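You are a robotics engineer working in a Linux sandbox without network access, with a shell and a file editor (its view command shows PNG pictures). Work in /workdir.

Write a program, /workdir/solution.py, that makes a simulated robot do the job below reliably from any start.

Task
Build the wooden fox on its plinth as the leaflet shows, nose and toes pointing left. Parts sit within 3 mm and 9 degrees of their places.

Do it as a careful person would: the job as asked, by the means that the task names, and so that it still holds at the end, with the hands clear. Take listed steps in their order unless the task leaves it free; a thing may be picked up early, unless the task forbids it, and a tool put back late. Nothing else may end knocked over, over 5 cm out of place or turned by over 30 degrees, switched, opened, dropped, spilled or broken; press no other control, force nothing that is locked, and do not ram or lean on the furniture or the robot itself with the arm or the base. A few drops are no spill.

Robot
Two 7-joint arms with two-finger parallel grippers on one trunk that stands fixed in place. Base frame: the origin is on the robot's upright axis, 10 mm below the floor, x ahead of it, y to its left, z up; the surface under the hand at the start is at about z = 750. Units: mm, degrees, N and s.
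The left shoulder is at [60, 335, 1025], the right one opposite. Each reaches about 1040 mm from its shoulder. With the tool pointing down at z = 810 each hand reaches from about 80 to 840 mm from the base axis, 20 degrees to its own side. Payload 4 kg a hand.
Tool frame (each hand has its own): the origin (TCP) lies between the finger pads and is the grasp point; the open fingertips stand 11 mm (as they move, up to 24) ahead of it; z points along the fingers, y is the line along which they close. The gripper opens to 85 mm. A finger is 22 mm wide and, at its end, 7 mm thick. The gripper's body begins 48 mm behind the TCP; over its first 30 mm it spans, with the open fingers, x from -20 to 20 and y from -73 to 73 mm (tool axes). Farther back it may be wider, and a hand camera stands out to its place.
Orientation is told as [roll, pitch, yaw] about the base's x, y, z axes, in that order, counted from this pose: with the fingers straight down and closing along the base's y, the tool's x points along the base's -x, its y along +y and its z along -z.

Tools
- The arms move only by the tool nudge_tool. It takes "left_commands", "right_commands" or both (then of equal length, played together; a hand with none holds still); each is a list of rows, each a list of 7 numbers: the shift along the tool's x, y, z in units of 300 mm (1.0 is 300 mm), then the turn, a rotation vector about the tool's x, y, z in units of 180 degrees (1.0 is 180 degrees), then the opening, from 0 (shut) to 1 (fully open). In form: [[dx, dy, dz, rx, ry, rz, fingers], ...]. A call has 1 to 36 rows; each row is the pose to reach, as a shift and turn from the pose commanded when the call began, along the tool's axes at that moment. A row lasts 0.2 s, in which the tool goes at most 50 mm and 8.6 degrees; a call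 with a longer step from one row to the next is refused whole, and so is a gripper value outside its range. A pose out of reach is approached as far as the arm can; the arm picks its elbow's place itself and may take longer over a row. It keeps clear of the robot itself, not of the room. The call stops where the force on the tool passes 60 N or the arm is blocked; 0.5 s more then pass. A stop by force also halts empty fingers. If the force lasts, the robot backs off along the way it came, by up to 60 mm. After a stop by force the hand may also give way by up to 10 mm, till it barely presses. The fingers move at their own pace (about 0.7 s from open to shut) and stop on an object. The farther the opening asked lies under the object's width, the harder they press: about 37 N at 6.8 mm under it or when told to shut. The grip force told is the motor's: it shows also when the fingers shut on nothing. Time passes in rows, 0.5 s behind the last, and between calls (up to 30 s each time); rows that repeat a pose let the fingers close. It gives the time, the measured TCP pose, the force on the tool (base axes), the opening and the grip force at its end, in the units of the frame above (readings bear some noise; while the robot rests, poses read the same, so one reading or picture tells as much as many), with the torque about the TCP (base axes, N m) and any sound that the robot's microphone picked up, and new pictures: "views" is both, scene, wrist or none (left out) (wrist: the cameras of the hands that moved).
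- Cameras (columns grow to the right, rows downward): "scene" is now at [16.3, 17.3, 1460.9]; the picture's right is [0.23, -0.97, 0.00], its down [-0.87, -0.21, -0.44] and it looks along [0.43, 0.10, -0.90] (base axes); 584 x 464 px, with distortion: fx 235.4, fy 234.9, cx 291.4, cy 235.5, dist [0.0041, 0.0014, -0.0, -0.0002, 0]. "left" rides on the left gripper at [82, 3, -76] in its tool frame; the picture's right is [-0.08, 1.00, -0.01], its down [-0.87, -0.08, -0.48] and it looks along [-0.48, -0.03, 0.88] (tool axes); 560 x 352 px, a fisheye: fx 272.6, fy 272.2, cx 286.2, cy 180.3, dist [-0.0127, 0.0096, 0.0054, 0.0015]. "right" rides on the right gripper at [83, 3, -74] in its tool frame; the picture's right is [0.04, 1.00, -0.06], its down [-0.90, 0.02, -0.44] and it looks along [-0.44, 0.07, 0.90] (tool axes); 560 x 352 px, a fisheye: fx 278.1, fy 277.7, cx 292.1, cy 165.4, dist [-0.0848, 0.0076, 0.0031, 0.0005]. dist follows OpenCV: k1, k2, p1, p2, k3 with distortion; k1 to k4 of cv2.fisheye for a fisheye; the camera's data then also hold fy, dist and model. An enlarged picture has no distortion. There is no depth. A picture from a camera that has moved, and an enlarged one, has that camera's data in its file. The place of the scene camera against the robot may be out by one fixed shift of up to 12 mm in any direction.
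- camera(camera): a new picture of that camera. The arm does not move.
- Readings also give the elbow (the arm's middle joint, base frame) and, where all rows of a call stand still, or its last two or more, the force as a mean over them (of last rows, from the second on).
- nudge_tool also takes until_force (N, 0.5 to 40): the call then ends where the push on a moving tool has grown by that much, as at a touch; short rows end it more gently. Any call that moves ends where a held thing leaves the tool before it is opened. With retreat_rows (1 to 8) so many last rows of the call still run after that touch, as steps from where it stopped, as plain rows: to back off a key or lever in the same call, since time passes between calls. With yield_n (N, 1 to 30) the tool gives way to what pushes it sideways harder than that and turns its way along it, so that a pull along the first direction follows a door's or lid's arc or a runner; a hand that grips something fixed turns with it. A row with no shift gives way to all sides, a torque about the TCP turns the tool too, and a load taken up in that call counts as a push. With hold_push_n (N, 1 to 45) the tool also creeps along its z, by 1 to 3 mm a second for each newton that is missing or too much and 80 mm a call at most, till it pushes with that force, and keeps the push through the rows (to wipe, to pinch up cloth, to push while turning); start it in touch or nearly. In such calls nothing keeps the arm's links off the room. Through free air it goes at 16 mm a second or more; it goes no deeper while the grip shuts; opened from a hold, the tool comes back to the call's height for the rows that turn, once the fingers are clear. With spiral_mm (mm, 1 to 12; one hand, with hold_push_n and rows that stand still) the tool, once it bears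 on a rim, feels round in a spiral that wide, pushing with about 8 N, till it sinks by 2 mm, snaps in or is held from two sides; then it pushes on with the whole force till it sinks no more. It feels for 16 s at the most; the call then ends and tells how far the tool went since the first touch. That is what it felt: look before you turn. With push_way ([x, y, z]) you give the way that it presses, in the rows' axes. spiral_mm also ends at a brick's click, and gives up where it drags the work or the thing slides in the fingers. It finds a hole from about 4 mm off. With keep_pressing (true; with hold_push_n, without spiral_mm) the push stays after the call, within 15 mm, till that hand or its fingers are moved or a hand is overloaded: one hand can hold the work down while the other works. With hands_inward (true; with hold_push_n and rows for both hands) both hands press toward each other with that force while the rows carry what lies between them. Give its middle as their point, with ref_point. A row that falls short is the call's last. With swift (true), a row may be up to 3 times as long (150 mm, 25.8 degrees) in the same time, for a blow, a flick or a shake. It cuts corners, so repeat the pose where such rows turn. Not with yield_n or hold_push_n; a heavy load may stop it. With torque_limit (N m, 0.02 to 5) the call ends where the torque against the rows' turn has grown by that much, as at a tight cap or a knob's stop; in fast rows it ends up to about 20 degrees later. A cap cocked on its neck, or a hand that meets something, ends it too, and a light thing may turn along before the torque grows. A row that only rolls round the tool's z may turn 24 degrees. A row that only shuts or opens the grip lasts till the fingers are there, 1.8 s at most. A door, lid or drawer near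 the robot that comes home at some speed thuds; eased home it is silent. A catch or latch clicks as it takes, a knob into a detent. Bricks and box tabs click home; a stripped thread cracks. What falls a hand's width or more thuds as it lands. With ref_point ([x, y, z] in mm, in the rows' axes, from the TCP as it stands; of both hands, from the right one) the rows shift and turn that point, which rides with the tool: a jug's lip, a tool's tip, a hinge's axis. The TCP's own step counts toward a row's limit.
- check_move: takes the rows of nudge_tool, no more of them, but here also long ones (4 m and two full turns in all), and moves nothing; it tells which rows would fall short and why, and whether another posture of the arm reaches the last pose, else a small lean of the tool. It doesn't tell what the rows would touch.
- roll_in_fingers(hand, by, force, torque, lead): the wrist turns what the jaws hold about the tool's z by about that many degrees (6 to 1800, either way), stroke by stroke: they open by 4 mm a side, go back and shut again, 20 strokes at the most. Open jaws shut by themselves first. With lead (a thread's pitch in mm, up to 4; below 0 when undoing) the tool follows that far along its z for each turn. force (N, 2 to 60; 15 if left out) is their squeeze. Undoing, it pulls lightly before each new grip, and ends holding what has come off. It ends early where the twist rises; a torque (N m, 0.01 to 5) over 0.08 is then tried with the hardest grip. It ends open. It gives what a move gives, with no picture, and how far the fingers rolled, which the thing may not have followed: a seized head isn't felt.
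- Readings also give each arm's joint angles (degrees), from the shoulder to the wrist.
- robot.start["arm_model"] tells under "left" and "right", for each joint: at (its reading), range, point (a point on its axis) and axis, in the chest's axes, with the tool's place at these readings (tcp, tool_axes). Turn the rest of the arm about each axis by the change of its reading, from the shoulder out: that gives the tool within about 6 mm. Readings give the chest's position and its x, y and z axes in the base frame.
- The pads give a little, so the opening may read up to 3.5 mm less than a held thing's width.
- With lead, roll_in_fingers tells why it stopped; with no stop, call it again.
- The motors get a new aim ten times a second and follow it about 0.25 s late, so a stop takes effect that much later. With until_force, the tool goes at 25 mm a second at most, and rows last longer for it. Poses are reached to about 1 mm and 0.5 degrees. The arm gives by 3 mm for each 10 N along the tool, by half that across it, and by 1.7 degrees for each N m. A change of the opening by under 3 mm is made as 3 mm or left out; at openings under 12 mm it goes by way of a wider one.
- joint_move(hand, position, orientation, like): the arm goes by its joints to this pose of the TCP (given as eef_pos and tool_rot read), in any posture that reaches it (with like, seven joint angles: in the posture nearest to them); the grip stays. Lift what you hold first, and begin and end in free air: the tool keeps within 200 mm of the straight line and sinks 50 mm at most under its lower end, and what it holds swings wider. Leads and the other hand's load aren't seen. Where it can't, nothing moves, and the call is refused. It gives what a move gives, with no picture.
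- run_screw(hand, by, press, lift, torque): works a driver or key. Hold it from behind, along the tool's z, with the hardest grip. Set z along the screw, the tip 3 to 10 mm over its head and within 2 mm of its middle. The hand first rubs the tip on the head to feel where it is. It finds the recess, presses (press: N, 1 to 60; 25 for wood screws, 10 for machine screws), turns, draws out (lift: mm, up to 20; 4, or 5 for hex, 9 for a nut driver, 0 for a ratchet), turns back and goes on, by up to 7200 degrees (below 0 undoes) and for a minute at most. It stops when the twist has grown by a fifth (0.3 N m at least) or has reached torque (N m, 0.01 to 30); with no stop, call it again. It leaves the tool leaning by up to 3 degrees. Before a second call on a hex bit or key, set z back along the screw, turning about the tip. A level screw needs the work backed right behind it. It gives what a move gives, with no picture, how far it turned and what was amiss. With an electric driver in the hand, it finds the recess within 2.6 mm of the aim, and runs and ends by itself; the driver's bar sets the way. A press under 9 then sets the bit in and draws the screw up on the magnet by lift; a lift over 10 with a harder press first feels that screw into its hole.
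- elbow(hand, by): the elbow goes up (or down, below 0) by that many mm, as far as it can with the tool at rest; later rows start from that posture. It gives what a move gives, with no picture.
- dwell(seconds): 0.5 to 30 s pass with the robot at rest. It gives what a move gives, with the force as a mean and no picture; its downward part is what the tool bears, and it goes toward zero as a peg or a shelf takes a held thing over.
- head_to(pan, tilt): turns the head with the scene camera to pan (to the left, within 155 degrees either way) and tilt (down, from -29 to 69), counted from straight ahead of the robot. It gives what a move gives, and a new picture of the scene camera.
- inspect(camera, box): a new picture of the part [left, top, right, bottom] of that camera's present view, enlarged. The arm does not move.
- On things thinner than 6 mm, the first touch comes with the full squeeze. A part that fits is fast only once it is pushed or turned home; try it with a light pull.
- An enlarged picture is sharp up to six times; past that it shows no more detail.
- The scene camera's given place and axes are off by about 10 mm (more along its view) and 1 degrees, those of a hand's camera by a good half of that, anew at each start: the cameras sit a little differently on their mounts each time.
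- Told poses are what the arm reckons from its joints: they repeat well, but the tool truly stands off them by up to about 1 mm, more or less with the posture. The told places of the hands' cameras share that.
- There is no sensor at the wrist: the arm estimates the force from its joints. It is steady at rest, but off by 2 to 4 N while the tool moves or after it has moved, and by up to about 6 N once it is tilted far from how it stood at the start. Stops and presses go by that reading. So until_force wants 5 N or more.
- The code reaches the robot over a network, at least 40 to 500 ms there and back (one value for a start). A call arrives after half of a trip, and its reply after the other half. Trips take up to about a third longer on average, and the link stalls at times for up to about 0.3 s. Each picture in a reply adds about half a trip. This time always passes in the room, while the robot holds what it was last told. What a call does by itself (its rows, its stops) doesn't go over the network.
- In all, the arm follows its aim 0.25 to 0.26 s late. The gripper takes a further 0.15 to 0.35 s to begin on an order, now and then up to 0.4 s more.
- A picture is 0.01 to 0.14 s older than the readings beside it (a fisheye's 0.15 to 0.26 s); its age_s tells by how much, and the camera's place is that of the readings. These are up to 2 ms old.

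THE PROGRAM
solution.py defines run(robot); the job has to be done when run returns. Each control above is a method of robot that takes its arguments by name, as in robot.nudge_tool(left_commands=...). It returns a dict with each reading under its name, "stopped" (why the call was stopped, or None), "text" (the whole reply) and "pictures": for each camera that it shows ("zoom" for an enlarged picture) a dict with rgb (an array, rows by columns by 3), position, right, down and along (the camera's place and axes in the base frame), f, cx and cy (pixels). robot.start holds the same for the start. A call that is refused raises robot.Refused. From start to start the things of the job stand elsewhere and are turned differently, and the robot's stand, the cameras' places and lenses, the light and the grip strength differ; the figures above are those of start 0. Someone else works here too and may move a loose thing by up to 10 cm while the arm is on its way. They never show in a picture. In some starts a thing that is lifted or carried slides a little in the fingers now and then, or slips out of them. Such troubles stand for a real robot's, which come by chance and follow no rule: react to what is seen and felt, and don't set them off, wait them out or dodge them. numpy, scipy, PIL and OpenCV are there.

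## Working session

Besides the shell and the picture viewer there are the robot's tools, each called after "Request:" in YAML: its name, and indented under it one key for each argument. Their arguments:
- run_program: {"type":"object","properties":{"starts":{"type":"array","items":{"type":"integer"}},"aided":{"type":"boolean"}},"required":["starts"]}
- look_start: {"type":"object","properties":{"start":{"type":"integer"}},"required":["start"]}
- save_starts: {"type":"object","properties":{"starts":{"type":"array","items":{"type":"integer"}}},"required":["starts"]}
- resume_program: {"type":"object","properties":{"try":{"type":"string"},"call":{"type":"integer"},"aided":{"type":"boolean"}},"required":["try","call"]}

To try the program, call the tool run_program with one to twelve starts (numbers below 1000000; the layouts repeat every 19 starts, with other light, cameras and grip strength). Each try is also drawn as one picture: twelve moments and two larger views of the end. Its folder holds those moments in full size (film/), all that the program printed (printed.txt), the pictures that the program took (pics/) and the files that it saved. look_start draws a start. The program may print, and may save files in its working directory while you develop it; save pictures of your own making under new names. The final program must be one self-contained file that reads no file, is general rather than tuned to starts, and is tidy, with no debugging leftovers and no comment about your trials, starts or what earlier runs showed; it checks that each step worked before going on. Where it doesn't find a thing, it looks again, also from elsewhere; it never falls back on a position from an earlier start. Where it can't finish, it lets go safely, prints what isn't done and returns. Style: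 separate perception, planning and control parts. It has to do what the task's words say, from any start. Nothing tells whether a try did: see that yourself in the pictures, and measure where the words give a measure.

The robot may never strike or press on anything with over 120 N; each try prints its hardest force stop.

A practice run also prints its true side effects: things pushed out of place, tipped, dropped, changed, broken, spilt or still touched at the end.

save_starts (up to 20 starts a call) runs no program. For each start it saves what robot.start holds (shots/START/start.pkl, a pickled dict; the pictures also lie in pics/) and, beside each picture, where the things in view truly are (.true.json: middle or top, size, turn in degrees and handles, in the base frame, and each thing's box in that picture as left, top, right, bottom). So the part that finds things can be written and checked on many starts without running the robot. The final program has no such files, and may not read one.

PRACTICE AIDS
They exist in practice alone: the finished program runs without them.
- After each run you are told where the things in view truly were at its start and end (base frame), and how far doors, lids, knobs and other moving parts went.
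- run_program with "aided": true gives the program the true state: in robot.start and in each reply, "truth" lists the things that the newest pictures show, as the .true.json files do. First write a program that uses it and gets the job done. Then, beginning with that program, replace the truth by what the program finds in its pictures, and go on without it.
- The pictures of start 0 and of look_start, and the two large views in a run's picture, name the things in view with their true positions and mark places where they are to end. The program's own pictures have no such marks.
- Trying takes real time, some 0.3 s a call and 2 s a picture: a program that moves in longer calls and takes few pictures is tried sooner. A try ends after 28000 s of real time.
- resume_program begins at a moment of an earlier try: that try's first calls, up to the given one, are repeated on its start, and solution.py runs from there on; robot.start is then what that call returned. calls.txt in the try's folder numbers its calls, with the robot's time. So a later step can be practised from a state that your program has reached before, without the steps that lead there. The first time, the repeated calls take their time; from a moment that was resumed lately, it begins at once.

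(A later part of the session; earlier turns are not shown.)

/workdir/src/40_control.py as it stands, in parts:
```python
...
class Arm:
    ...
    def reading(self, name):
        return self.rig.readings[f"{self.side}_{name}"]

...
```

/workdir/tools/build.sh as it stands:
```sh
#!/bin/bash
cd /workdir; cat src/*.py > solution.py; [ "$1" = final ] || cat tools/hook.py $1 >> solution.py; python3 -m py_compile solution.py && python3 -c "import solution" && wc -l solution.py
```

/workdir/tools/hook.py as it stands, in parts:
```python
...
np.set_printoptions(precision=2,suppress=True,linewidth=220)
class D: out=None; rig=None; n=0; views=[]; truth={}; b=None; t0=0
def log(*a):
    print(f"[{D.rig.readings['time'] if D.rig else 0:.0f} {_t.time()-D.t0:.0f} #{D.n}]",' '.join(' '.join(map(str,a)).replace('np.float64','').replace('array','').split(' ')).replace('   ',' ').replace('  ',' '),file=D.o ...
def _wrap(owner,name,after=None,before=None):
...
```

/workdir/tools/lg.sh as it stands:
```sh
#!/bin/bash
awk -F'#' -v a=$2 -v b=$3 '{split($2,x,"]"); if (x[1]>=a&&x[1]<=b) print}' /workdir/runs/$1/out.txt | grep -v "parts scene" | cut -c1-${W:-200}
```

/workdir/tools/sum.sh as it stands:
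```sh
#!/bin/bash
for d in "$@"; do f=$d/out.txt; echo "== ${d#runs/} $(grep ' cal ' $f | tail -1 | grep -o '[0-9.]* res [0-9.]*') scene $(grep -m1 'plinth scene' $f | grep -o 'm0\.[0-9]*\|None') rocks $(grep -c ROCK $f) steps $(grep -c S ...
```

```bash
cd /workdir && sed -i "s/^class D: out=None;/class D: el=dict(left=0,right=0); out=None;/" tools/hook.py && cat >> tools/hook.py <<'E'
_wrap(Arm,'push_home',lambda r,self,t:log('  PUSH',r,(self.tool-t)[:3,3],self.reading('ft_force')))
E
grep -B1 -A0 "locate.*" runs/019_start13/out.txt | grep " feel " | sed 's/.*feel//; s/ q .*//' | tr '\n' ' '; rm -rf runs/019_start{10,12,14,17,18,2,4}; tools/build.sh
```

```text
 [-0.02 0.22 4.46] F [-2.6, 1.4, 7.2]  [0.5 0.06 5.48] F [-2.4, -3.9, 9.6]  [ 0.03 -0.14 5.28] F [-2.9, 0.7, 7.1]  [ 0.52 -0.23 4.72] F [-1.8, 1.4, 8.5]  [0.26 0.2 5.56] F [-2.0, 1.8, 8.1]  [0.24 0.16 5.38] F [-1.7, 1.5, 8.1]  [0.18 0.32 5.17] F [-2.5, -1.8, 7.3]  [ 0.4 -0.15 4.79] F [-2.6, 2.2, 7.5]  [ 0.93 -0.59 5.19] F [-1.5, 0.5, 7.5]  [ 0.12 -0.27 5.28] F [-2.0, 0.0, 7.5]  [0.49 0.7 4.83] F [-4.6, 2.7, 7.6]  [0.13 0.45 4.38] F [-0.8, -0.9, 4.8]  [-0.02 1.39 5.2 ] F [-2.6, 0.8, 7.5]  [-0.05 -0.32 5.22] F [-2.1, 0.0, 7.4]  [ 0.27 -0.03 4.54] F [-1.9, -3.6, 6.7]  [ 0.1 -0.06 5.7 ] F [0.0, -1.6, 7.7] 2069 solution.py
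```

Request:
run_program:
  starts: [18,2,4,10,12,14,17]

```text
start 18: the program ran to its end; ended at 879 s after 583 calls; force stops 0; side effects: none; picture: runs/020_start18/film.png
truly, at the start (base frame, mm): black paw middle [408.0, 287.0, 755.0], turned 155.0 degrees; black paw middle [424.0, 2.0, 755.0], turned -105.0 degrees; black paw middle [428.0, 83.0, 755.0], turned 171.0 degrees; black paw middle [487.0, -463.0, 737.0], turned -89.0 degrees; foreleg block middle [579.0, 310.0, 757.0], turned -118.0 degrees; foreleg block middle [404.0, 223.0, 757.0], turned 147.0 degrees; thigh block middle [496.0, -366.0, 757.0], turned 172.0 degrees; thigh block middle [468.0, -55.0, 757.0], turned 62.0 degrees; chest block middle [532.0, 171.0, 755.0], turned 163.0 degrees; haunch block middle [676.0, 336.0, 755.0], turned 30.0 degrees; back block middle [676.0, 245.0, 749.0], turned 40.0 degrees; neck block middle [568.0, 389.0, 746.0], turned 45.0 degrees; fox head middle [581.0, -306.0, 757.0], turned -138.0 degrees; fox ear middle [383.0, 177.0, 746.0], turned 90.0 degrees; fox ear middle [638.0, -391.0, 755.0], turned 142.0 degrees; tail block middle [657.0, -226.0, 763.0], turned -178.0 degrees
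truly, at the end (base frame, mm): black paw middle [599.0, 19.0, 776.0], turned -85.0 degrees; black paw middle [636.0, 23.0, 776.0], turned -85.0 degrees; black paw middle [644.0, -58.0, 776.0], turned -85.0 degrees; black paw middle [607.0, -62.0, 776.0], turned -85.0 degrees; foreleg block middle [600.0, 14.0, 802.0], turned -85.0 degrees; foreleg block middle [637.0, 18.0, 802.0], turned -85.0 degrees; thigh block middle [608.0, -64.0, 802.0], turned -85.0 degrees; thigh block middle [644.0, -61.0, 802.0], turned -85.0 degrees; chest block middle [619.0, 10.0, 828.0], turned -85.0 degrees; haunch block middle [626.0, -59.0, 828.0], turned -85.0 degrees; back block middle [623.0, -27.0, 846.0], turned 96.0 degrees; neck block middle [618.0, 28.0, 853.0], turned -85.0 degrees; fox head middle [616.0, 44.0, 879.0], turned -85.0 degrees; fox ear middle [631.0, 32.0, 906.0], turned -84.0 degrees; fox ear middle [605.0, 29.0, 906.0], turned -84.0 degrees; tail block middle [628.0, -81.0, 861.0], turned -85.0 degrees
built 17 t 879.2 wall 1024

start 2: the program ran to its end; ended at 870 s after 526 calls; force stops 0; side effects: none; picture: runs/020_start2/film.png
truly, at the start (base frame, mm): black paw middle [483.0, 142.0, 757.0], turned -128.0 degrees; black paw middle [362.0, 391.0, 757.0], turned 3.0 degrees; black paw middle [329.0, -50.0, 757.0], turned -169.0 degrees; black paw middle [464.0, -222.0, 757.0], turned -35.0 degrees; foreleg block middle [390.0, 168.0, 759.0], turned -36.0 degrees; foreleg block middle [512.0, -135.0, 759.0], turned 83.0 degrees; thigh block middle [514.0, -225.0, 759.0], turned -1.0 degrees; thigh block middle [468.0, -128.0, 759.0], turned -50.0 degrees; chest block middle [350.0, 87.0, 757.0], turned 75.0 degrees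; haunch block middle [566.0, 376.0, 757.0], turned -107.0 degrees; back block middle [536.0, 233.0, 750.0], turned 55.0 degrees; neck block middle [311.0, 363.0, 757.0], turned 1.0 degrees; fox head middle [635.0, -302.0, 759.0], turned -125.0 degrees; fox ear middle [408.0, 312.0, 757.0], turned 154.0 degrees; fox ear middle [438.0, -266.0, 757.0], turned -164.0 degrees; tail block middle [560.0, -188.0, 766.0], turned -37.0 degrees
truly, at the end (base frame, mm): black paw middle [500.0, 67.0, 778.0], turned -85.0 degrees; black paw middle [545.0, -15.0, 778.0], turned -85.0 degrees; black paw middle [538.0, 70.0, 778.0], turned -85.0 degrees; black paw middle [507.0, -18.0, 778.0], turned -85.0 degrees; foreleg block middle [539.0, 65.0, 806.0], turned 95.0 degrees; foreleg block middle [501.0, 62.0, 806.0], turned 95.0 degrees; thigh block middle [508.0, -20.0, 806.0], turned -85.0 degrees; thigh block middle [546.0, -17.0, 806.0], turned -85.0 degrees; chest block middle [520.0, 56.0, 833.0], turned -85.0 degrees; haunch block middle [527.0, -15.0, 833.0], turned -85.0 degrees; back block middle [524.0, 19.0, 852.0], turned 95.0 degrees; neck block middle [519.0, 76.0, 859.0], turned -85.0 degrees; fox head middle [517.0, 93.0, 886.0], turned -85.0 degrees; fox ear middle [505.0, 77.0, 914.0], turned -85.0 degrees; fox ear middle [532.0, 80.0, 914.0], turned 95.0 degrees; tail block middle [529.0, -38.0, 867.0], turned -85.0 degrees
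built 17 t 870.1 wall 1007

start 4: the program ran to its end; ended at 684 s after 499 calls; force stops 0; side effects: none; picture: runs/020_start4/film.png
truly, at the start (base frame, mm): black paw middle [425.0, 350.0, 756.0], turned 150.0 degrees; black paw middle [403.0, 424.0, 756.0], turned -104.0 degrees; black paw middle [431.0, -54.0, 756.0], turned 138.0 degrees; black paw middle [388.0, -28.0, 756.0], turned -166.0 degrees; foreleg block middle [483.0, 421.0, 758.0], turned 49.0 degrees; foreleg block middle [428.0, 302.0, 758.0], turned -107.0 degrees; thigh block middle [565.0, -269.0, 758.0], turned 32.0 degrees; thigh block middle [431.0, -231.0, 758.0], turned -105.0 degrees; chest block middle [377.0, 190.0, 755.0], turned -87.0 degrees; haunch block middle [576.0, -341.0, 756.0], turned 138.0 degrees; back block middle [647.0, 218.0, 750.0], turned -66.0 degrees; neck block middle [496.0, 359.0, 756.0], turned -137.0 degrees; fox head middle [645.0, 376.0, 758.0], turned -130.0 degrees; fox ear middle [428.0, 76.0, 756.0], turned 112.0 degrees; fox ear middle [501.0, -331.0, 756.0], turned 108.0 degrees; tail block middle [583.0, -165.0, 764.0], turned -123.0 degrees
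truly, at the end (base frame, mm): black paw middle [564.0, -13.0, 776.0], turned -94.0 degrees; black paw middle [600.0, -15.0, 776.0], turned -94.0 degrees; black paw middle [606.0, 65.0, 776.0], turned -94.0 degrees; black paw middle [570.0, 68.0, 776.0], turned -94.0 degrees; foreleg block middle [569.0, 63.0, 802.0], turned -94.0 degrees; foreleg block middle [606.0, 60.0, 802.0], turned -94.0 degrees; thigh block middle [600.0, -18.0, 802.0], turned -94.0 degrees; thigh block middle [564.0, -15.0, 802.0], turned -94.0 degrees; chest block middle [587.0, 55.0, 828.0], turned -95.0 degrees; haunch block middle [582.0, -13.0, 828.0], turned -94.0 degrees; back block middle [584.0, 19.0, 846.0], turned 86.0 degrees; neck block middle [589.0, 73.0, 852.0], turned -95.0 degrees; fox head middle [590.0, 89.0, 879.0], turned -94.0 degrees; fox ear middle [576.0, 76.0, 905.0], turned 86.0 degrees; fox ear middle [602.0, 75.0, 905.0], turned -94.0 degrees; tail block middle [581.0, -35.0, 861.0], turned -94.0 degrees
built 17 t 683.6 wall 827

start 10: the program ran to its end; ended at 933 s after 554 calls; force stops 0; side effects: none; picture: runs/020_start10/film.png
truly, at the start (base frame, mm): black paw middle [420.0, -273.0, 768.0], turned -23.0 degrees; black paw middle [390.0, 251.0, 768.0], turned -163.0 degrees; black paw middle [338.0, -412.0, 768.0], turned -88.0 degrees; black paw middle [390.0, -189.0, 768.0], turned 137.0 degrees; foreleg block middle [383.0, 115.0, 771.0], turned 32.0 degrees; foreleg block middle [438.0, 84.0, 771.0], turned 5.0 degrees; thigh block middle [596.0, -430.0, 771.0], turned -97.0 degrees; thigh block middle [405.0, -344.0, 771.0], turned -175.0 degrees; chest block middle [467.0, -399.0, 768.0], turned 128.0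 degrees; haunch block middle [387.0, -118.0, 768.0], turned 0.0 degrees; back block middle [621.0, 145.0, 762.0], turned 0.0 degrees; neck block middle [531.0, 266.0, 768.0], turned -112.0 degrees; fox head middle [667.0, -79.0, 771.0], turned -121.0 degrees; fox ear middle [394.0, -28.0, 768.0], turned -28.0 degrees; fox ear middle [339.0, -477.0, 768.0], turned -158.0 degrees; tail block middle [569.0, -299.0, 777.0], turned -77.0 degrees
truly, at the end (base frame, mm): black paw middle [572.0, -153.0, 790.0], turned -96.0 degrees; black paw middle [580.0, -68.0, 790.0], turned -96.0 degrees; black paw middle [534.0, -149.0, 790.0], turned -96.0 degrees; black paw middle [542.0, -64.0, 790.0], turned -96.0 degrees; foreleg block middle [542.0, -69.0, 817.0], turned 84.0 degrees; foreleg block middle [580.0, -73.0, 817.0], turned 84.0 degrees; thigh block middle [572.0, -156.0, 817.0], turned -96.0 degrees; thigh block middle [534.0, -152.0, 817.0], turned -96.0 degrees; chest block middle [560.0, -78.0, 845.0], turned -96.0 degrees; haunch block middle [553.0, -150.0, 845.0], turned -96.0 degrees; back block middle [557.0, -116.0, 864.0], turned -96.0 degrees; neck block middle [563.0, -58.0, 871.0], turned -96.0 degrees; fox head middle [565.0, -41.0, 898.0], turned -96.0 degrees; fox ear middle [577.0, -57.0, 926.0], turned -96.0 degrees; fox ear middle [549.0, -54.0, 926.0], turned -95.0 degrees; tail block middle [551.0, -173.0, 879.0], turned -96.0 degrees
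built 17 t 932.5 wall 1026

start 12: the program ran to its end; ended at 804 s after 550 calls; force stops 0; side effects: none; picture: runs/020_start12/film.png
truly, at the start (base frame, mm): black paw middle [429.0, 351.0, 755.0], turned 87.0 degrees; black paw middle [471.0, 82.0, 755.0], turned -45.0 degrees; black paw middle [480.0, -397.0, 755.0], turned -126.0 degrees; black paw middle [458.0, -92.0, 755.0], turned 159.0 degrees; foreleg block middle [433.0, -17.0, 757.0], turned -52.0 degrees; foreleg block middle [520.0, 375.0, 757.0], turned -124.0 degrees; thigh block middle [675.0, -334.0, 757.0], turned -61.0 degrees; thigh block middle [468.0, -29.0, 757.0], turned -92.0 degrees; chest block middle [503.0, 291.0, 755.0], turned 45.0 degrees; haunch block middle [737.0, 129.0, 755.0], turned -14.0 degrees; back block middle [716.0, -35.0, 749.0], turned 129.0 degrees; neck block middle [615.0, -193.0, 755.0], turned -33.0 degrees; fox head middle [570.0, -314.0, 757.0], turned 158.0 degrees; fox ear middle [628.0, 363.0, 755.0], turned -25.0 degrees; fox ear middle [442.0, -276.0, 755.0], turned -65.0 degrees; tail block middle [452.0, 201.0, 763.0], turned -118.0 degrees
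truly, at the end (base frame, mm): black paw middle [590.0, -54.0, 774.0], turned -93.0 degrees; black paw middle [625.0, -56.0, 774.0], turned -94.0 degrees; black paw middle [595.0, 23.0, 774.0], turned -93.0 degrees; black paw middle [630.0, 21.0, 774.0], turned -93.0 degrees; foreleg block middle [630.0, 16.0, 799.0], turned -94.0 degrees; foreleg block middle [595.0, 18.0, 799.0], turned -94.0 degrees; thigh block middle [591.0, -56.0, 799.0], turned -93.0 degrees; thigh block middle [625.0, -58.0, 799.0], turned -93.0 degrees; chest block middle [612.0, 11.0, 824.0], turned -94.0 degrees; haunch block middle [608.0, -54.0, 824.0], turned -94.0 degrees; back block middle [610.0, -23.0, 841.0], turned -94.0 degrees; neck block middle [614.0, 29.0, 847.0], turned -94.0 degrees; fox head middle [615.0, 44.0, 872.0], turned -94.0 degrees; fox ear middle [626.0, 30.0, 897.0], turned 86.0 degrees; fox ear middle [602.0, 32.0, 897.0], turned 86.0 degrees; tail block middle [607.0, -74.0, 854.0], turned -94.0 degrees
built 17 t 803.9 wall 1016

start 14: the program ran to its end; ended at 714 s after 521 calls; force stops 0; side effects: none; picture: runs/020_start14/film.png
truly, at the start (base frame, mm): black paw middle [417.0, 238.0, 770.0], turned 56.0 degrees; black paw middle [581.0, 428.0, 770.0], turned -109.0 degrees; black paw middle [422.0, -272.0, 770.0], turned -24.0 degrees; black paw middle [437.0, -95.0, 770.0], turned -120.0 degrees; foreleg block middle [630.0, 479.0, 764.0], turned -15.0 degrees; foreleg block middle [572.0, 187.0, 772.0], turned 107.0 degrees; thigh block middle [478.0, -296.0, 772.0], turned -140.0 degrees; thigh block middle [556.0, -133.0, 772.0], turned 75.0 degrees; chest block middle [497.0, 171.0, 770.0], turned 122.0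 degrees; haunch block middle [608.0, -305.0, 770.0], turned -94.0 degrees; back block middle [635.0, 237.0, 763.0], turned 104.0 degrees; neck block middle [515.0, 426.0, 770.0], turned 28.0 degrees; fox head middle [741.0, 298.0, 772.0], turned 172.0 degrees; fox ear middle [514.0, 237.0, 770.0], turned 5.0 degrees; fox ear middle [527.0, -192.0, 770.0], turned 110.0 degrees; tail block middle [629.0, -126.0, 779.0], turned -86.0 degrees
truly, at the end (base frame, mm): black paw middle [631.0, 26.0, 791.0], turned -93.0 degrees; black paw middle [592.0, 27.0, 791.0], turned -92.0 degrees; black paw middle [596.0, 112.0, 791.0], turned -93.0 degrees; black paw middle [634.0, 110.0, 791.0], turned -93.0 degrees; foreleg block middle [634.0, 105.0, 819.0], turned 87.0 degrees; foreleg block middle [596.0, 107.0, 819.0], turned 87.0 degrees; thigh block middle [631.0, 23.0, 819.0], turned -93.0 degrees; thigh block middle [593.0, 25.0, 819.0], turned -92.0 degrees; chest block middle [615.0, 99.0, 846.0], turned -93.0 degrees; haunch block middle [612.0, 27.0, 846.0], turned -93.0 degrees; back block middle [614.0, 62.0, 865.0], turned 87.0 degrees; neck block middle [616.0, 119.0, 872.0], turned -93.0 degrees; fox head middle [617.0, 136.0, 900.0], turned -92.0 degrees; fox ear middle [631.0, 121.0, 927.0], turned -92.0 degrees; fox ear middle [603.0, 122.0, 927.0], turned 88.0 degrees; tail block middle [611.0, 4.0, 880.0], turned -92.0 degrees
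built 17 t 714.2 wall 843

start 17: the program ran to its end; ended at 889 s after 557 calls; force stops 0; side effects: none; picture: runs/020_start17/film.png
truly, at the start (base frame, mm): black paw middle [264.0, 127.0, 763.0], turned -82.0 degrees; black paw middle [371.0, 250.0, 763.0], turned -175.0 degrees; black paw middle [438.0, -292.0, 763.0], turned -105.0 degrees; black paw middle [319.0, -27.0, 763.0], turned 71.0 degrees; foreleg block middle [263.0, 376.0, 765.0], turned -35.0 degrees; foreleg block middle [346.0, 471.0, 765.0], turned 71.0 degrees; thigh block middle [459.0, -213.0, 765.0], turned 160.0 degrees; thigh block middle [332.0, -284.0, 765.0], turned 177.0 degrees; chest block middle [479.0, 474.0, 763.0], turned 0.0 degrees; haunch block middle [305.0, 197.0, 763.0], turned -128.0 degrees; back block middle [522.0, 269.0, 757.0], turned -55.0 degrees; neck block middle [463.0, -75.0, 763.0], turned -47.0 degrees; fox head middle [548.0, -212.0, 765.0], turned -104.0 degrees; fox ear middle [381.0, 346.0, 763.0], turned 91.0 degrees; fox ear middle [353.0, -231.0, 763.0], turned -117.0 degrees; tail block middle [318.0, 396.0, 771.0], turned 165.0 degrees
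truly, at the end (base frame, mm): black paw middle [463.0, 146.0, 782.0], turned -88.0 degrees; black paw middle [466.0, 71.0, 782.0], turned -88.0 degrees; black paw middle [432.0, 70.0, 782.0], turned -88.0 degrees; black paw middle [430.0, 145.0, 782.0], turned -88.0 degrees; foreleg block middle [464.0, 142.0, 806.0], turned 92.0 degrees; foreleg block middle [430.0, 141.0, 806.0], turned 92.0 degrees; thigh block middle [466.0, 69.0, 806.0], turned -88.0 degrees; thigh block middle [432.0, 68.0, 806.0], turned -88.0 degrees; chest block middle [447.0, 135.0, 831.0], turned -88.0 degrees; haunch block middle [449.0, 71.0, 831.0], turned -88.0 degrees; back block middle [448.0, 102.0, 847.0], turned 92.0 degrees; neck block middle [447.0, 153.0, 853.0], turned -88.0 degrees; fox head middle [447.0, 168.0, 877.0], turned -88.0 degrees; fox ear middle [459.0, 155.0, 902.0], turned -88.0 degrees; fox ear middle [435.0, 155.0, 902.0], turned 92.0 degrees; tail block middle [450.0, 51.0, 861.0], turned -88.0 degrees
built 17 t 889.2 wall 1022
```

```bash
cd /workdir && tools/sum.sh runs/020*
```

```text
== 020_start10 1.0671 res 0.5 scene m0.61 rocks 0 steps 17 looks 21 reviews 1 elbows 70 [932 1026 #554] END
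== 020_start12 0.9617 res 0.54 scene m0.80 rocks 8 steps 18 looks 20 reviews 2 elbows 39 [804 1016 #550] END
1  the paw does not go home  #106
== 020_start14 1.0646 res 0.57 scene m0.72 rocks 0 steps 17 looks 20 reviews 1 elbows 61 [714 843 #521] END
== 020_start17 0.9408 res 0.49 scene m0.68 rocks 0 steps 18 looks 22 reviews 1 elbows 49 [889 1022 #557] END
== 020_start18 1.0191 res 0.49 scene m0.68 rocks 6 steps 18 looks 22 reviews 1 elbows 67 [879 1024 #583] END
1  the right arm : : the arm was blocked (upper arm on something outside)  #158
== 020_start2 1.0606 res 0.6 scene m0.63 rocks 1 steps 17 looks 20 reviews 1 elbows 56 [870 1007 #526] END
== 020_start4 1.0053 res 0.62 scene m0.80 rocks 1 steps 17 looks 22 reviews 1 elbows 41 [684 827 #499] END
```

```bash
cd /workdir && W=230 tools/lg.sh 020_start18 143 160 | grep -v "locate\|TROUBLE\|stopped:"; grep -n "^ *15[3-9]\b" runs/020_start18/calls.txt | cut -c1-120; W=150 tools/lg.sh 020_start12 66 135 | grep -v "elbow\|feel\|parts\|plan\|fingers"; grep ' cal ' runs/020_start12/out.txt | tail -1; grep -h ROCK runs/020_start18/out.txt
```

```text
[228 267 #144]  feel [-0.05 -1.1 -0.2 ] F [-0.5, 0.0, 2.0] q [-16 47 17 100 -35 48 -33]
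[230 268 #145]  fingers 0 16.4 35.1 F [-0.8, -0.2, 0.8]
[244 290 #155]  feel [0.15 0.32 0.94] F [-1.0, 0.2, 4.7] q [ -11 65 7 129 -109 76 -168]
[246 293 #156]  fingers 30.4 30.4 0.1 F [-0.8, -0.1, 3.2]
[247 294 #157] STEP paw (80, -18)
[247 294 #157]  plan ('left', 'paw@[ 495.2 -164. 750.4] yaw -119.7 tilt 38.6 m0.00 p0.00 s0.00', ([ -4., -0., 25., 0., 0., 180.]), (16.3), 30, ([ 507., -144., 740., -0., -0., -160.]))
[250 296 #158]  FOLLOW right stopped in row 3 (right hand): the arm was blocked (upper ar [ 0.66 12.79 -108.76] [ 472.2 -202.7 898. ] [ -60 59 -54 134 -99 23 -174] [-0.3, 0.0, 1.4] 
153:153 241.8 s nudge_tool
154:154 241.9 s inspect
155:155 244.3 s nudge_tool
156:156 245.9 s nudge_tool
157:157 247.1 s nudge_tool
158:158 250.3 s nudge_tool
159:159 259.9 s joint_move
[120 154 #70]  locate paw@[453.8 -89.8 739.1] yaw 158.5 tilt 0.1 m0.89 p0.98 s1.00 miss [ 0.09 0.03 -0.16 -0.07 0.08 -0.18]
[130 165 #76]  locate plinth@[611.9 18.8 740.1] yaw -93.5 tilt 0.0 m0.89 p1.00 s0.78 miss [-0.2 -0.43 0.15 0.02 0.03 -0.02]
[130 165 #77]  locate plinth@[611.8 18.8 740. ] yaw -93.4 tilt 0.1 m0.94 p1.00 s0.43 miss [-0.14 -0.51 0.09 0.02 0.15 0.06]
[130 167 #78]  locate paw@[626.7 -24.1 800.4] yaw -93.6 tilt 0.0 m0.71 p0.96 s1.00 miss [ 0.26 0.02 0.07 -0.02 0.09 0.04]
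[140 183 #82]  ROCK [0.48 2.29 9.11] [-0.1, -2.4, 10.6]
[143 191 #83]  ROCK [-0.22 0.19 4.41] [-0.7, -3.1, 6.3]
[144 193 #84]  PUSH True [-0.07 0.4 -0.49] [1.0, -1.9, 2.7]
[144 194 #85]  locate paw@[628.7 15.7 759.2] yaw -93.0 tilt 6.8 m0.77 p0.97 s0.89 miss [ 2.45 -0.09 0.47 0.23 -6.83 0.61]
[148 201 #88]  locate plinth@[611.4 18.1 740.2] yaw -93.5 tilt 0.0 m0.83 p1.00 s0.72 miss [ 0.52 -0.88 0.32 0.01 0.02 0.02]
[148 202 #89]  locate plinth@[611.4 18.5 740.2] yaw -93.4 tilt 0.2 m0.88 p0.99 s0.39 miss [ 0.17 -0.9 0.28 -0.02 0.2 0.12]
[148 203 #90]  locate paw@[626.7 -22.1 800.1] yaw -94.1 tilt 0.1 m0.71 p0.98 s1.00 miss [-0.01 0.08 0.11 -0.03 0.29 0.03]
[157 217 #94]  ROCK [0.86 0.61 9.75] [-4.5, -2.9, 15.2]
[160 225 #95]  ROCK [1.16 1.01 9.75] [-3.7, -2.7, 15.2]
[160 225 #95]  PUSH False [1.17 1.17 4.75] [-3.7, -2.7, 15.2]
[163 231 #98]  locate plinth@[611.6 18.4 740.2] yaw -93.5 tilt 0.0 m0.84 p1.00 s0.73 miss [ 0.24 -0.63 0.25 0. 0.02 -0. ]
[163 232 #99]  locate plinth@[611.5 18.7 740.1] yaw -93.4 tilt 0.2 m0.87 p0.99 s0.40 miss [-0.06 -0.75 0.21 -0.02 0.2 0.1 ]
[163 233 #100]  locate paw@[627.6 -22.3 800.3] yaw -93.3 tilt 1.0 m0.78 p0.97 s1.00 miss [ 0.24 0.15 0.33 0.03 -0.95 0.12]
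[172 247 #104]  ROCK [ 0.75 0.33 10.06] [-4.2, -2.7, 14.9]
[175 256 #105]  ROCK [ 1.15 0.93 10.06] [-4.0, -1.8, 14.3]
[175 256 #105]  PUSH False [1.17 0.96 5.06] [-4.0, -1.8, 14.3]
[176 258 #106] TROUBLE the paw does not go home
[176 258 #106] STEP paw (0, 18)
[181 266 #110]  locate paw@[454. -89.7 764. ] yaw 158.4 tilt 0.4 m0.71 p0.97 s1.00 miss [ 0.21 -0.11 0.08 -0.03 -0.38 0.02]
[187 272 #113] REVIEW
[191 276 #115]  locate plinth@[612. 18.3 739.9] yaw -93.4 tilt 0.0 m0.60 p1.00 s1.00 miss [ 0.27 -0.31 -0.02 0.03 0.02 0.04]
[191 276 #115]  locate plinth@[611.6 18.2 738.5] yaw -93.5 tilt 0.0 m0.61 p1.00 s1.00 miss [-2.28 2.77 0.22 0.03 0.02 0.09]
[198 282 #119]  locate paw@[455.1 -90.5 739.1] yaw 158.7 tilt 0.1 m0.89 p0.97 s1.00 miss [ 0.06 -0.1 -0.19 -0.03 0.01 -0.05]
[207 292 #125]  locate plinth@[611.5 18.6 740. ] yaw -93.5 tilt 0.0 m0.89 p1.00 s0.79 miss [ 0.08 -0.75 0.05 0.01 0.02 0.01]
[207 293 #126]  locate plinth@[611.5 18.6 739.8] yaw -93.4 tilt 0.1 m0.94 p1.00 s0.42 miss [ 0.03 -0.81 -0.14 0.02 0.13 0.08]
[207 294 #127]  locate paw@[626.9 -23.8 800.6] yaw -93.6 tilt 0.2 m0.71 p0.95 s1.00 miss [ 0.28 -0.17 -0.02 -0.01 0.08 0.03]
[216 307 #131]  ROCK [-0.03 -0.34 2.5 ] [-2.6, -3.1, 3.6]
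[216 309 #132]  PUSH True [ 0.11 -0.57 -2.5 ] [-1.4, -2.3, 2.0]
[216 310 #133]  locate paw@[628.8 16.2 757.3] yaw -93.2 tilt 0.4 m0.67 p0.98 s0.88 miss [ 0.87 -0.12 0.77 -0. 0.34 0. ]
[86 77 #55] cal plinth@[612.3 18.6 739.9] yaw -93.5 tilt 0.0 m0.00 p0.00 s0.00 0.9617 res 0.54 [(759.5756370065064), (758.7)] [([ 2.45, 5.03, -18.7 , -0.85, -0.39, 0.04]), ([ -3.17, 3.06, -14.45, -0.34, 0.01, -0.03]), ([ 2.71, -3.58, 2.9 , 0.28, 0.2 , -0.8 ])]
[204 241 #128]  ROCK [ 0.68 -0.44 10.4 ] [-5.1, -1.6, 16.3]
[208 247 #129]  ROCK [ 0.38 -0.94 4.1 ] [-3.1, -0.4, 8.3]
[305 344 #188]  ROCK [ 0.05 -0.09 3.42] [-1.5, -2.7, 7.6]
[527 577 #340]  ROCK [ 1.48 -1.92 10.43] [0.8, 1.9, 10.6]
[530 587 #341]  ROCK [ 1.98 -1.52 10.33] [-0.4, 2.4, 11.9]
[606 687 #397]  ROCK [ 0.03 -0.62 4.93] [0.3, 2.1, 7.0]
```

```bash
cd /workdir && wc -l src/*.py && cat src/00_head.py src/10_poses.py src/30_kinematics.py src/40_control.py
```

```text
   27 src/00_head.py
   73 src/10_poses.py
  191 src/11_solids.py
  109 src/20_views.py
  236 src/21_fitting.py
  156 src/22_bench.py
  155 src/23_detect.py
   82 src/30_kinematics.py
  418 src/31_planner.py
  190 src/40_control.py
  353 src/50_job.py
 1990 total
"""Builds the wooden fox on its plinth.

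The file has five parts: geometry (the kit and the hand as solids), perception (pictures
to poses), planning (grasps, free places and paths), control (calls to the robot) and the
job, which takes the leaflet's steps in order and checks each one.

Lengths are in mm, angles in degrees and poses are 4 x 4 matrices in the base frame.
"""
from contextlib import suppress
from copy import copy
from dataclasses import dataclass
from functools import cached_property, lru_cache
from itertools import cycle, islice, product, takewhile, zip_longest

import cv2
import numpy as np
from numpy.linalg import inv, norm
from scipy.ndimage import maximum_filter1d
from scipy.optimize import least_squares
from scipy.spatial import ConvexHull
from scipy.spatial.distance import cdist
from scipy.spatial.transform import Rotation


class Trouble(Exception):
    """Something did not go as planned."""


# ======================================================================================
# Geometry
# ======================================================================================

X, Y, Z = np.eye(3)
FINGERS_DOWN = np.diag([-1.0, 1.0, -1.0])


def pose(rotation=np.eye(3), position=(0, 0, 0)):
    matrix = np.eye(4)
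    matrix[:3, :3] = rotation
    matrix[:3, 3] = position
    return matrix


def shift(offset):
    return pose(position=offset)


def unit(vectors):
    return vectors / np.maximum(norm(vectors, axis=-1, keepdims=True), 1e-12)


def turn(axis, degrees):
    return Rotation.from_rotvec(unit(axis) * degrees, degrees=True).as_matrix()


def angle_between(a, b):
    return np.degrees(np.arctan2(norm(np.cross(a, b)), a @ b))


def turn_between(a, b):
    """The smallest rotation that takes direction a to direction b."""
    axis = np.cross(a, b)
    return turn(axis if norm(axis) > 1e-9 else Y, angle_between(a, b))


def apply(matrix, points):
    return np.asarray(points) @ matrix[:3, :3].T + matrix[:3, 3]


def twist(six):
    """The pose given by a shift and a rotation vector."""
    return pose(Rotation.from_rotvec(six[3:], degrees=True).as_matrix(), six[:3])


def untwist(matrix):
    return np.r_[matrix[:3, 3], Rotation.from_matrix(matrix[:3, :3]).as_rotvec(degrees=True)]


def gap(a, b):
    """Distance and angle between two poses."""
    six = untwist(inv(a) @ b)
    return norm(six[:3]), norm(six[3:])


def blend(a, b, share):
    return a @ twist(untwist(inv(a) @ b) * share)


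def disc(centre, radius):
    angles = np.radians(np.arange(0, 360, 30))
    return centre + radius * np.c_[np.cos(angles), np.sin(angles), 0 * angles]


def pointing_down(tool):
    return turn_between(tool[:3, 2], -Z) @ tool[:3, :3]


def levelled(matrix):
    return pose(turn_between(matrix[:3, 2], Z) @ matrix[:3, :3], matrix[:3, 3])


# ======================================================================================
# Planning
# ======================================================================================

class Kinematics:
    """An arm as shoulder, elbow and wrist, with the elbow held as high as it goes."""

    def __init__(self, start, side):
        model = start["arm_model"][side]
        chest = pose(np.array(start["chest axes"]).T, start["chest position"])
        self.shoulder, elbow, wrist = apply(chest, model["point"])[1::2]
        self.upper = norm(elbow - self.shoulder)
        self.fore = norm(wrist - elbow)
        self.hand = norm(apply(chest, model["tcp"]) - wrist)
        self.span = self.upper + self.fore - 4
        hinge = np.array(model["tool_axes"]) @ model["axis"][5]
        self.roll_sign = np.sign(np.dot(model["tool_axes"][2], model["axis"][6]))
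        self.roll_zero = self.roll_sign * model["at"][6] + np.degrees(np.arctan2(hinge[1], hinge[0]))

    def wrist(self, tool):
        return tool[:3, 3] - self.hand * tool[:3, 2]

    def stretch(self, tool):
        return norm(self.wrist(tool) - self.shoulder)

    def elbow(self, tool):
        line = unit(self.wrist(tool) - self.shoulder)
        length = np.clip(self.stretch(tool), 150, self.span)
        along = (self.upper ** 2 - self.fore ** 2 + length ** 2) / (2 * length)
        rise = np.sqrt(self.upper ** 2 - along ** 2)
        return self.shoulder + along * line + rise * unit(Z - line[2] * line)

    def wrist_angles(self, tool):
        """The last three joints: twist of the forearm, bend of the wrist, roll of the hand."""
        elbow = self.elbow(tool)
        forearm = unit(self.wrist(tool) - elbow)
        hinge = np.cross(forearm, tool[:3, 2])
        roll = self.roll_zero - np.degrees(np.arctan2(hinge @ tool[:3, 1], hinge @ tool[:3, 0]))
        return (angle_between(hinge, np.cross(elbow - self.shoulder, forearm)),
                angle_between(forearm, tool[:3, 2]), (roll + 180) % 360 - 180)

    def reaches(self, tool):
        """Whether the arm gets there within its joints' ranges, clear of the trunk and the other arm."""
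        twisted, bend, roll = self.wrist_angles(tool)
        ahead, aside, _ = self.wrist(tool)
        return (270 < self.stretch(tool) < self.span and twisted < 120 and 30 < bend < 114 and abs(roll) < 168
                and ahead > 170 and aside * np.sign(self.shoulder[1]) > -185)

    def eased(self, tool, pivot=None):
        """The pose leaned about the pivot, or else its TCP, just enough to come within reach."""
        pivot = tool[:3, 3] if pivot is None else pivot
        axis = np.cross(pivot - self.shoulder, Z) * (1 if self.stretch(tool) > 400 else -1)
        for lean in range(0, 41, 2):
            leaned = pose(turn(axis, lean), pivot) @ shift(-pivot) @ tool
            if 265 < self.stretch(leaned) < self.span and self.wrist_angles(leaned)[1] < 114:
                return leaned
        return tool

    def rolled(self, tool, roll):
        """The pose turned about its z so that the last joint reads the given angle."""
        return tool @ pose(turn(Z, roll - self.wrist_angles(tool)[2]))

    def above(self, point, roll):
        """The rotation of a hand that points down at the point with this angle of its last joint."""
        return self.rolled(pose(FINGERS_DOWN, point + 150 * Z), roll)[:3, :3]

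    def sweep(self, start, goal, start_roll):
        """Poses along the line from start to goal that turn the way the last joint allows.
        A wide swing of the hand goes by way of pointing down, where the wrist is well bent."""
        first, last = self.wrist_angles(start)[2], self.wrist_angles(goal)[2]
        first += 360 * round((start_roll - first) / 360)
        before, after = start[:3, 2], goal[:3, 2]
        midway = -Z if angle_between(before, after) > 40 else unit(before + after)
        lean = 2 * max(angle_between(before, midway), angle_between(after, midway))
        count = int(max(gap(start, goal)[0] / 42, lean / 6, abs(last - first) / 15)) + 1
        path = []
        for share in np.arange(1, count + 1) / count:
            pointing = midway + ramp(share, 0.5, 0) * (before - midway) + ramp(share, 0.5, 1) * (after - midway)
            tool = pose(turn_between(before, pointing) @ start[:3, :3], (start + share * (goal - start))[:3, 3])
            path.append(self.rolled(self.eased(tool), first + share * (last - first)))
        return path

# ======================================================================================
# Control
# ======================================================================================

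class Rig:
    """The link to the robot; it keeps the newest readings."""

    def __init__(self, robot):
        self.robot = robot
        self.readings = robot.start

    def call(self, control, **arguments):
        try:
            reply = getattr(self.robot, control)(**arguments)
        except self.robot.Refused as refusal:
            raise Trouble(f"{control} was refused: {refusal}") from refusal
        if "left_eef_pos" in reply:
            self.readings = reply
        return reply

    def picture(self, camera):
        return self.call("camera", camera=camera)["pictures"][camera]

    def zoom(self, camera, frame, points, covers=()):
        """An enlarged view of the points by the camera that now stands at this frame."""
        box = camera.box_around(apply(inv(frame), points))
        if box is None:
            raise Trouble(f"the {camera.name} camera does not face the place")
        return View(self.call("inspect", camera=camera.name, box=box)["pictures"]["zoom"], camera, covers)


class Arm:
    def __init__(self, rig, side):
        self.rig, self.side = rig, side
        self.kinematics = Kinematics(rig.robot.start, side)
        self.camera = Camera(side, rig.picture(side))
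        self.told_mount = inv(self.tool) @ told_frame(self.camera.lens)
        self.opening = min(self.width, 85)
        self.aim, self.free_moves = self.tool, 1
        self.held = self.grasp = None

    def reading(self, name):
        return self.rig.readings[f"{self.side}_{name}"]

    @property
    def tool(self):
        rotation = Rotation.from_euler("xyz", self.reading("tool_rot"), degrees=True)
        return pose(rotation.as_matrix() @ FINGERS_DOWN, self.reading("eef_pos"))

    @property
    def width(self):
        return self.reading("width")

    @property
    def force(self):
        return norm(self.reading("ft_force"))

    @property
    def roll(self):
        return self.kinematics.roll_sign * self.reading("joint angles")[6]

    @property
    def mount(self):
        return self.told_mount @ self.camera.correction

    @property
    def solids(self):
        return [solid.at(self.tool) for solid in hand_solids(round(self.width + 1))]

    @property
    def holding(self):
        return self.reading("gripper_force") > 4 and self.width > 6

    def lookout(self, point, distance, rotation, slant=12, aside=0):
        """A tool pose from which the hand's camera sees the point at these angles to the fingers."""
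        sight = turn(Y, -slant) @ turn(X, aside) @ Z
        return self.kinematics.eased(pose(rotation, point - rotation @ (self.mount[:3, 3] + distance * sight)), point)

    def look(self, points):
        return self.rig.zoom(self.camera, self.tool @ self.mount, points, self.solids[:6])

    def follow(self, path, step=48, swing=8, rest=0, free=False, **options):
        """Goes through the poses in straight lines. Returns why it ended early, or None."""
        path = list(path)
        if swing > 8.5:
            options["swift"] = True
        while path:
            poses = [self.aim]
            while path and len(poses) <= 36 - rest:
                distance, angle = gap(poses[-1], path[0])
                count = int(max(distance / step, angle / swing)) + 1
                poses.append(path.pop(0) if count == 1 else blend(poses[-1], path[0], 1 / count))
            rows = [[*(untwist(inv(self.aim) @ tool) / [300, 300, 300, 180, 180, 180]).tolist(), self.opening / 85]
                    for tool in poses[1:] + poses[-1:] * rest]
            reply = self.rig.call("nudge_tool", **{f"{self.side}_commands": rows}, **options)
            if reply["stopped"]:
                self.aim, self.free_moves = self.tool, 0
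                return reply["stopped"]
            # Rows count from the commanded pose, which is not told: in free air it is the readings' mean.
            self.aim = poses[-1]
            if free and self.force < 9:
                distance, angle = gap(self.tool, self.aim)
                self.free_moves = self.free_moves + 1 if distance < 1.5 and angle < 1 else 1
                self.aim = blend(self.aim, self.tool, 1 / min(self.free_moves, 5))
        return None

    def go(self, path, tolerance=1.5, **options):
        """Goes through free air to the last of the poses."""
        stopped = self.follow(path, free=True, **options)
        if not stopped and self.force < 8 and gap(self.aim, path[-1])[0] > tolerance:
            stopped = self.follow(path[-1:], free=True, **options)
        if stopped or gap(self.tool, path[-1])[0] > tolerance + 3.5:
            raise Trouble(f"the {self.side} arm did not get through: {stopped or 'it fell short'}")

    def cruise(self, path):
        """Goes a long way through free air. A turning hand swings the elbow aside, toward a wall
        maybe, so it goes in stages and raises the elbow between them."""
        def near(tool):
            return gap(self.aim, tool)[1] + angle_between(self.aim[:3, 2], tool[:3, 2]) < 50

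        self.raise_elbow()
        while path:
            count = 1 + len(list(takewhile(near, path[1:])))
            stage, path = path[:count], path[count:]
            self.go(stage, tolerance=20 if path else 1.5, swing=20, rest=0 if path else 2)
            self.raise_elbow()

    def raise_elbow(self):
        elbow, best = self.reading("elbow"), self.kinematics.elbow(self.tool)
        outward = (elbow[1] - best[1]) * np.sign(self.kinematics.shoulder[1])
        if not -110 < outward < 35:
            self.rig.call("elbow", hand=self.side, by=200)

    def feel(self, goal, force):
        """Goes gently toward the goal till it is there or meets that much force."""
        self.follow([goal], step=4, until_force=force)

    def probe(self, point):
        """The height at which the shut fingers touch the level surface near this point."""
        self.opening = 0
        tips = self.kinematics.rolled(pose(FINGERS_DOWN, point), np.clip(self.roll, -130, 130))
        above = self.kinematics.eased(shift((fingertip(0) + 25) * Z) @ tips, point + 25 * Z)
        self.go([self.kinematics.eased(shift(40 * Z) @ above), above])
        self.feel(shift(-50 * Z) @ above, 6)
        height = hand_corners(self.tool, 0)[:, 2].min()
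        self.go([above, self.kinematics.eased(shift(40 * Z) @ above)])
        self.opening = 85
        if abs(height - point[2]) > 14:
            raise Trouble(f"the {self.side} hand felt no surface where it was seen")
        return height

    def push_home(self, tool):
        """Lowers what is held to this pose, and rocks it round if it catches. Tells whether it bears there."""
        def height():
            return self.tool[2, 3] - tool[2, 3]

        self.go([shift(above * Z) @ tool for above in (19, 12)], step=8, rest=1)
        aim = shift((tool - self.tool)[:3, 3].clip(-1, 1) * (0.7, 0.7, 0)) @ tool
        self.follow([shift(above * Z) @ aim for above in (10, -5)], step=4, until_force=22)
        for radius in (0.7, 1.5):
            if 2 < height() < 10:
                self.follow([shift(offset) @ aim for offset in (*disc(-Z, radius), -5 * Z)], step=4.5)
        home = -3.5 < height() < 2
        if home:
            self.follow([shift(min(height() - 0.5, -1) * Z) @ aim])
        return home

    def set_fingers(self, opening):
        self.opening = float(np.clip(opening, 0, 85))
        self.follow([self.aim], rest=1)

    def park(self):
        """Takes the hand up to its own side, out of the way of the other arm and the scene camera."""
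        kinematics = self.kinematics
        home = kinematics.rolled(pose(FINGERS_DOWN, kinematics.shoulder + [410, 0, 55]), np.clip(self.roll, -130, 130))
        if gap(self.tool, home)[0] > 20:
            up = kinematics.eased(shift(max(home[2, 3] - 80 - self.tool[2, 3], 0) * Z) @ self.tool)
            try:
                self.cruise([up] + kinematics.sweep(up, home, self.roll))
            except Trouble:
                self.unwind(kinematics.rolled(home, 0))

    def unwind(self, tool):
        """Goes by the joints to the pose, with the elbow up and the wrist amid its range."""
        angles = Rotation.from_matrix(tool[:3, :3] @ FINGERS_DOWN).as_euler("xyz", degrees=True)
        self.rig.call("joint_move", hand=self.side, position=tool[:3, 3].tolist(), orientation=angles.tolist(),
                      like=[0, 15, 0, 85, 0, 80, 0])
        self.aim, self.free_moves = self.tool, 0
```

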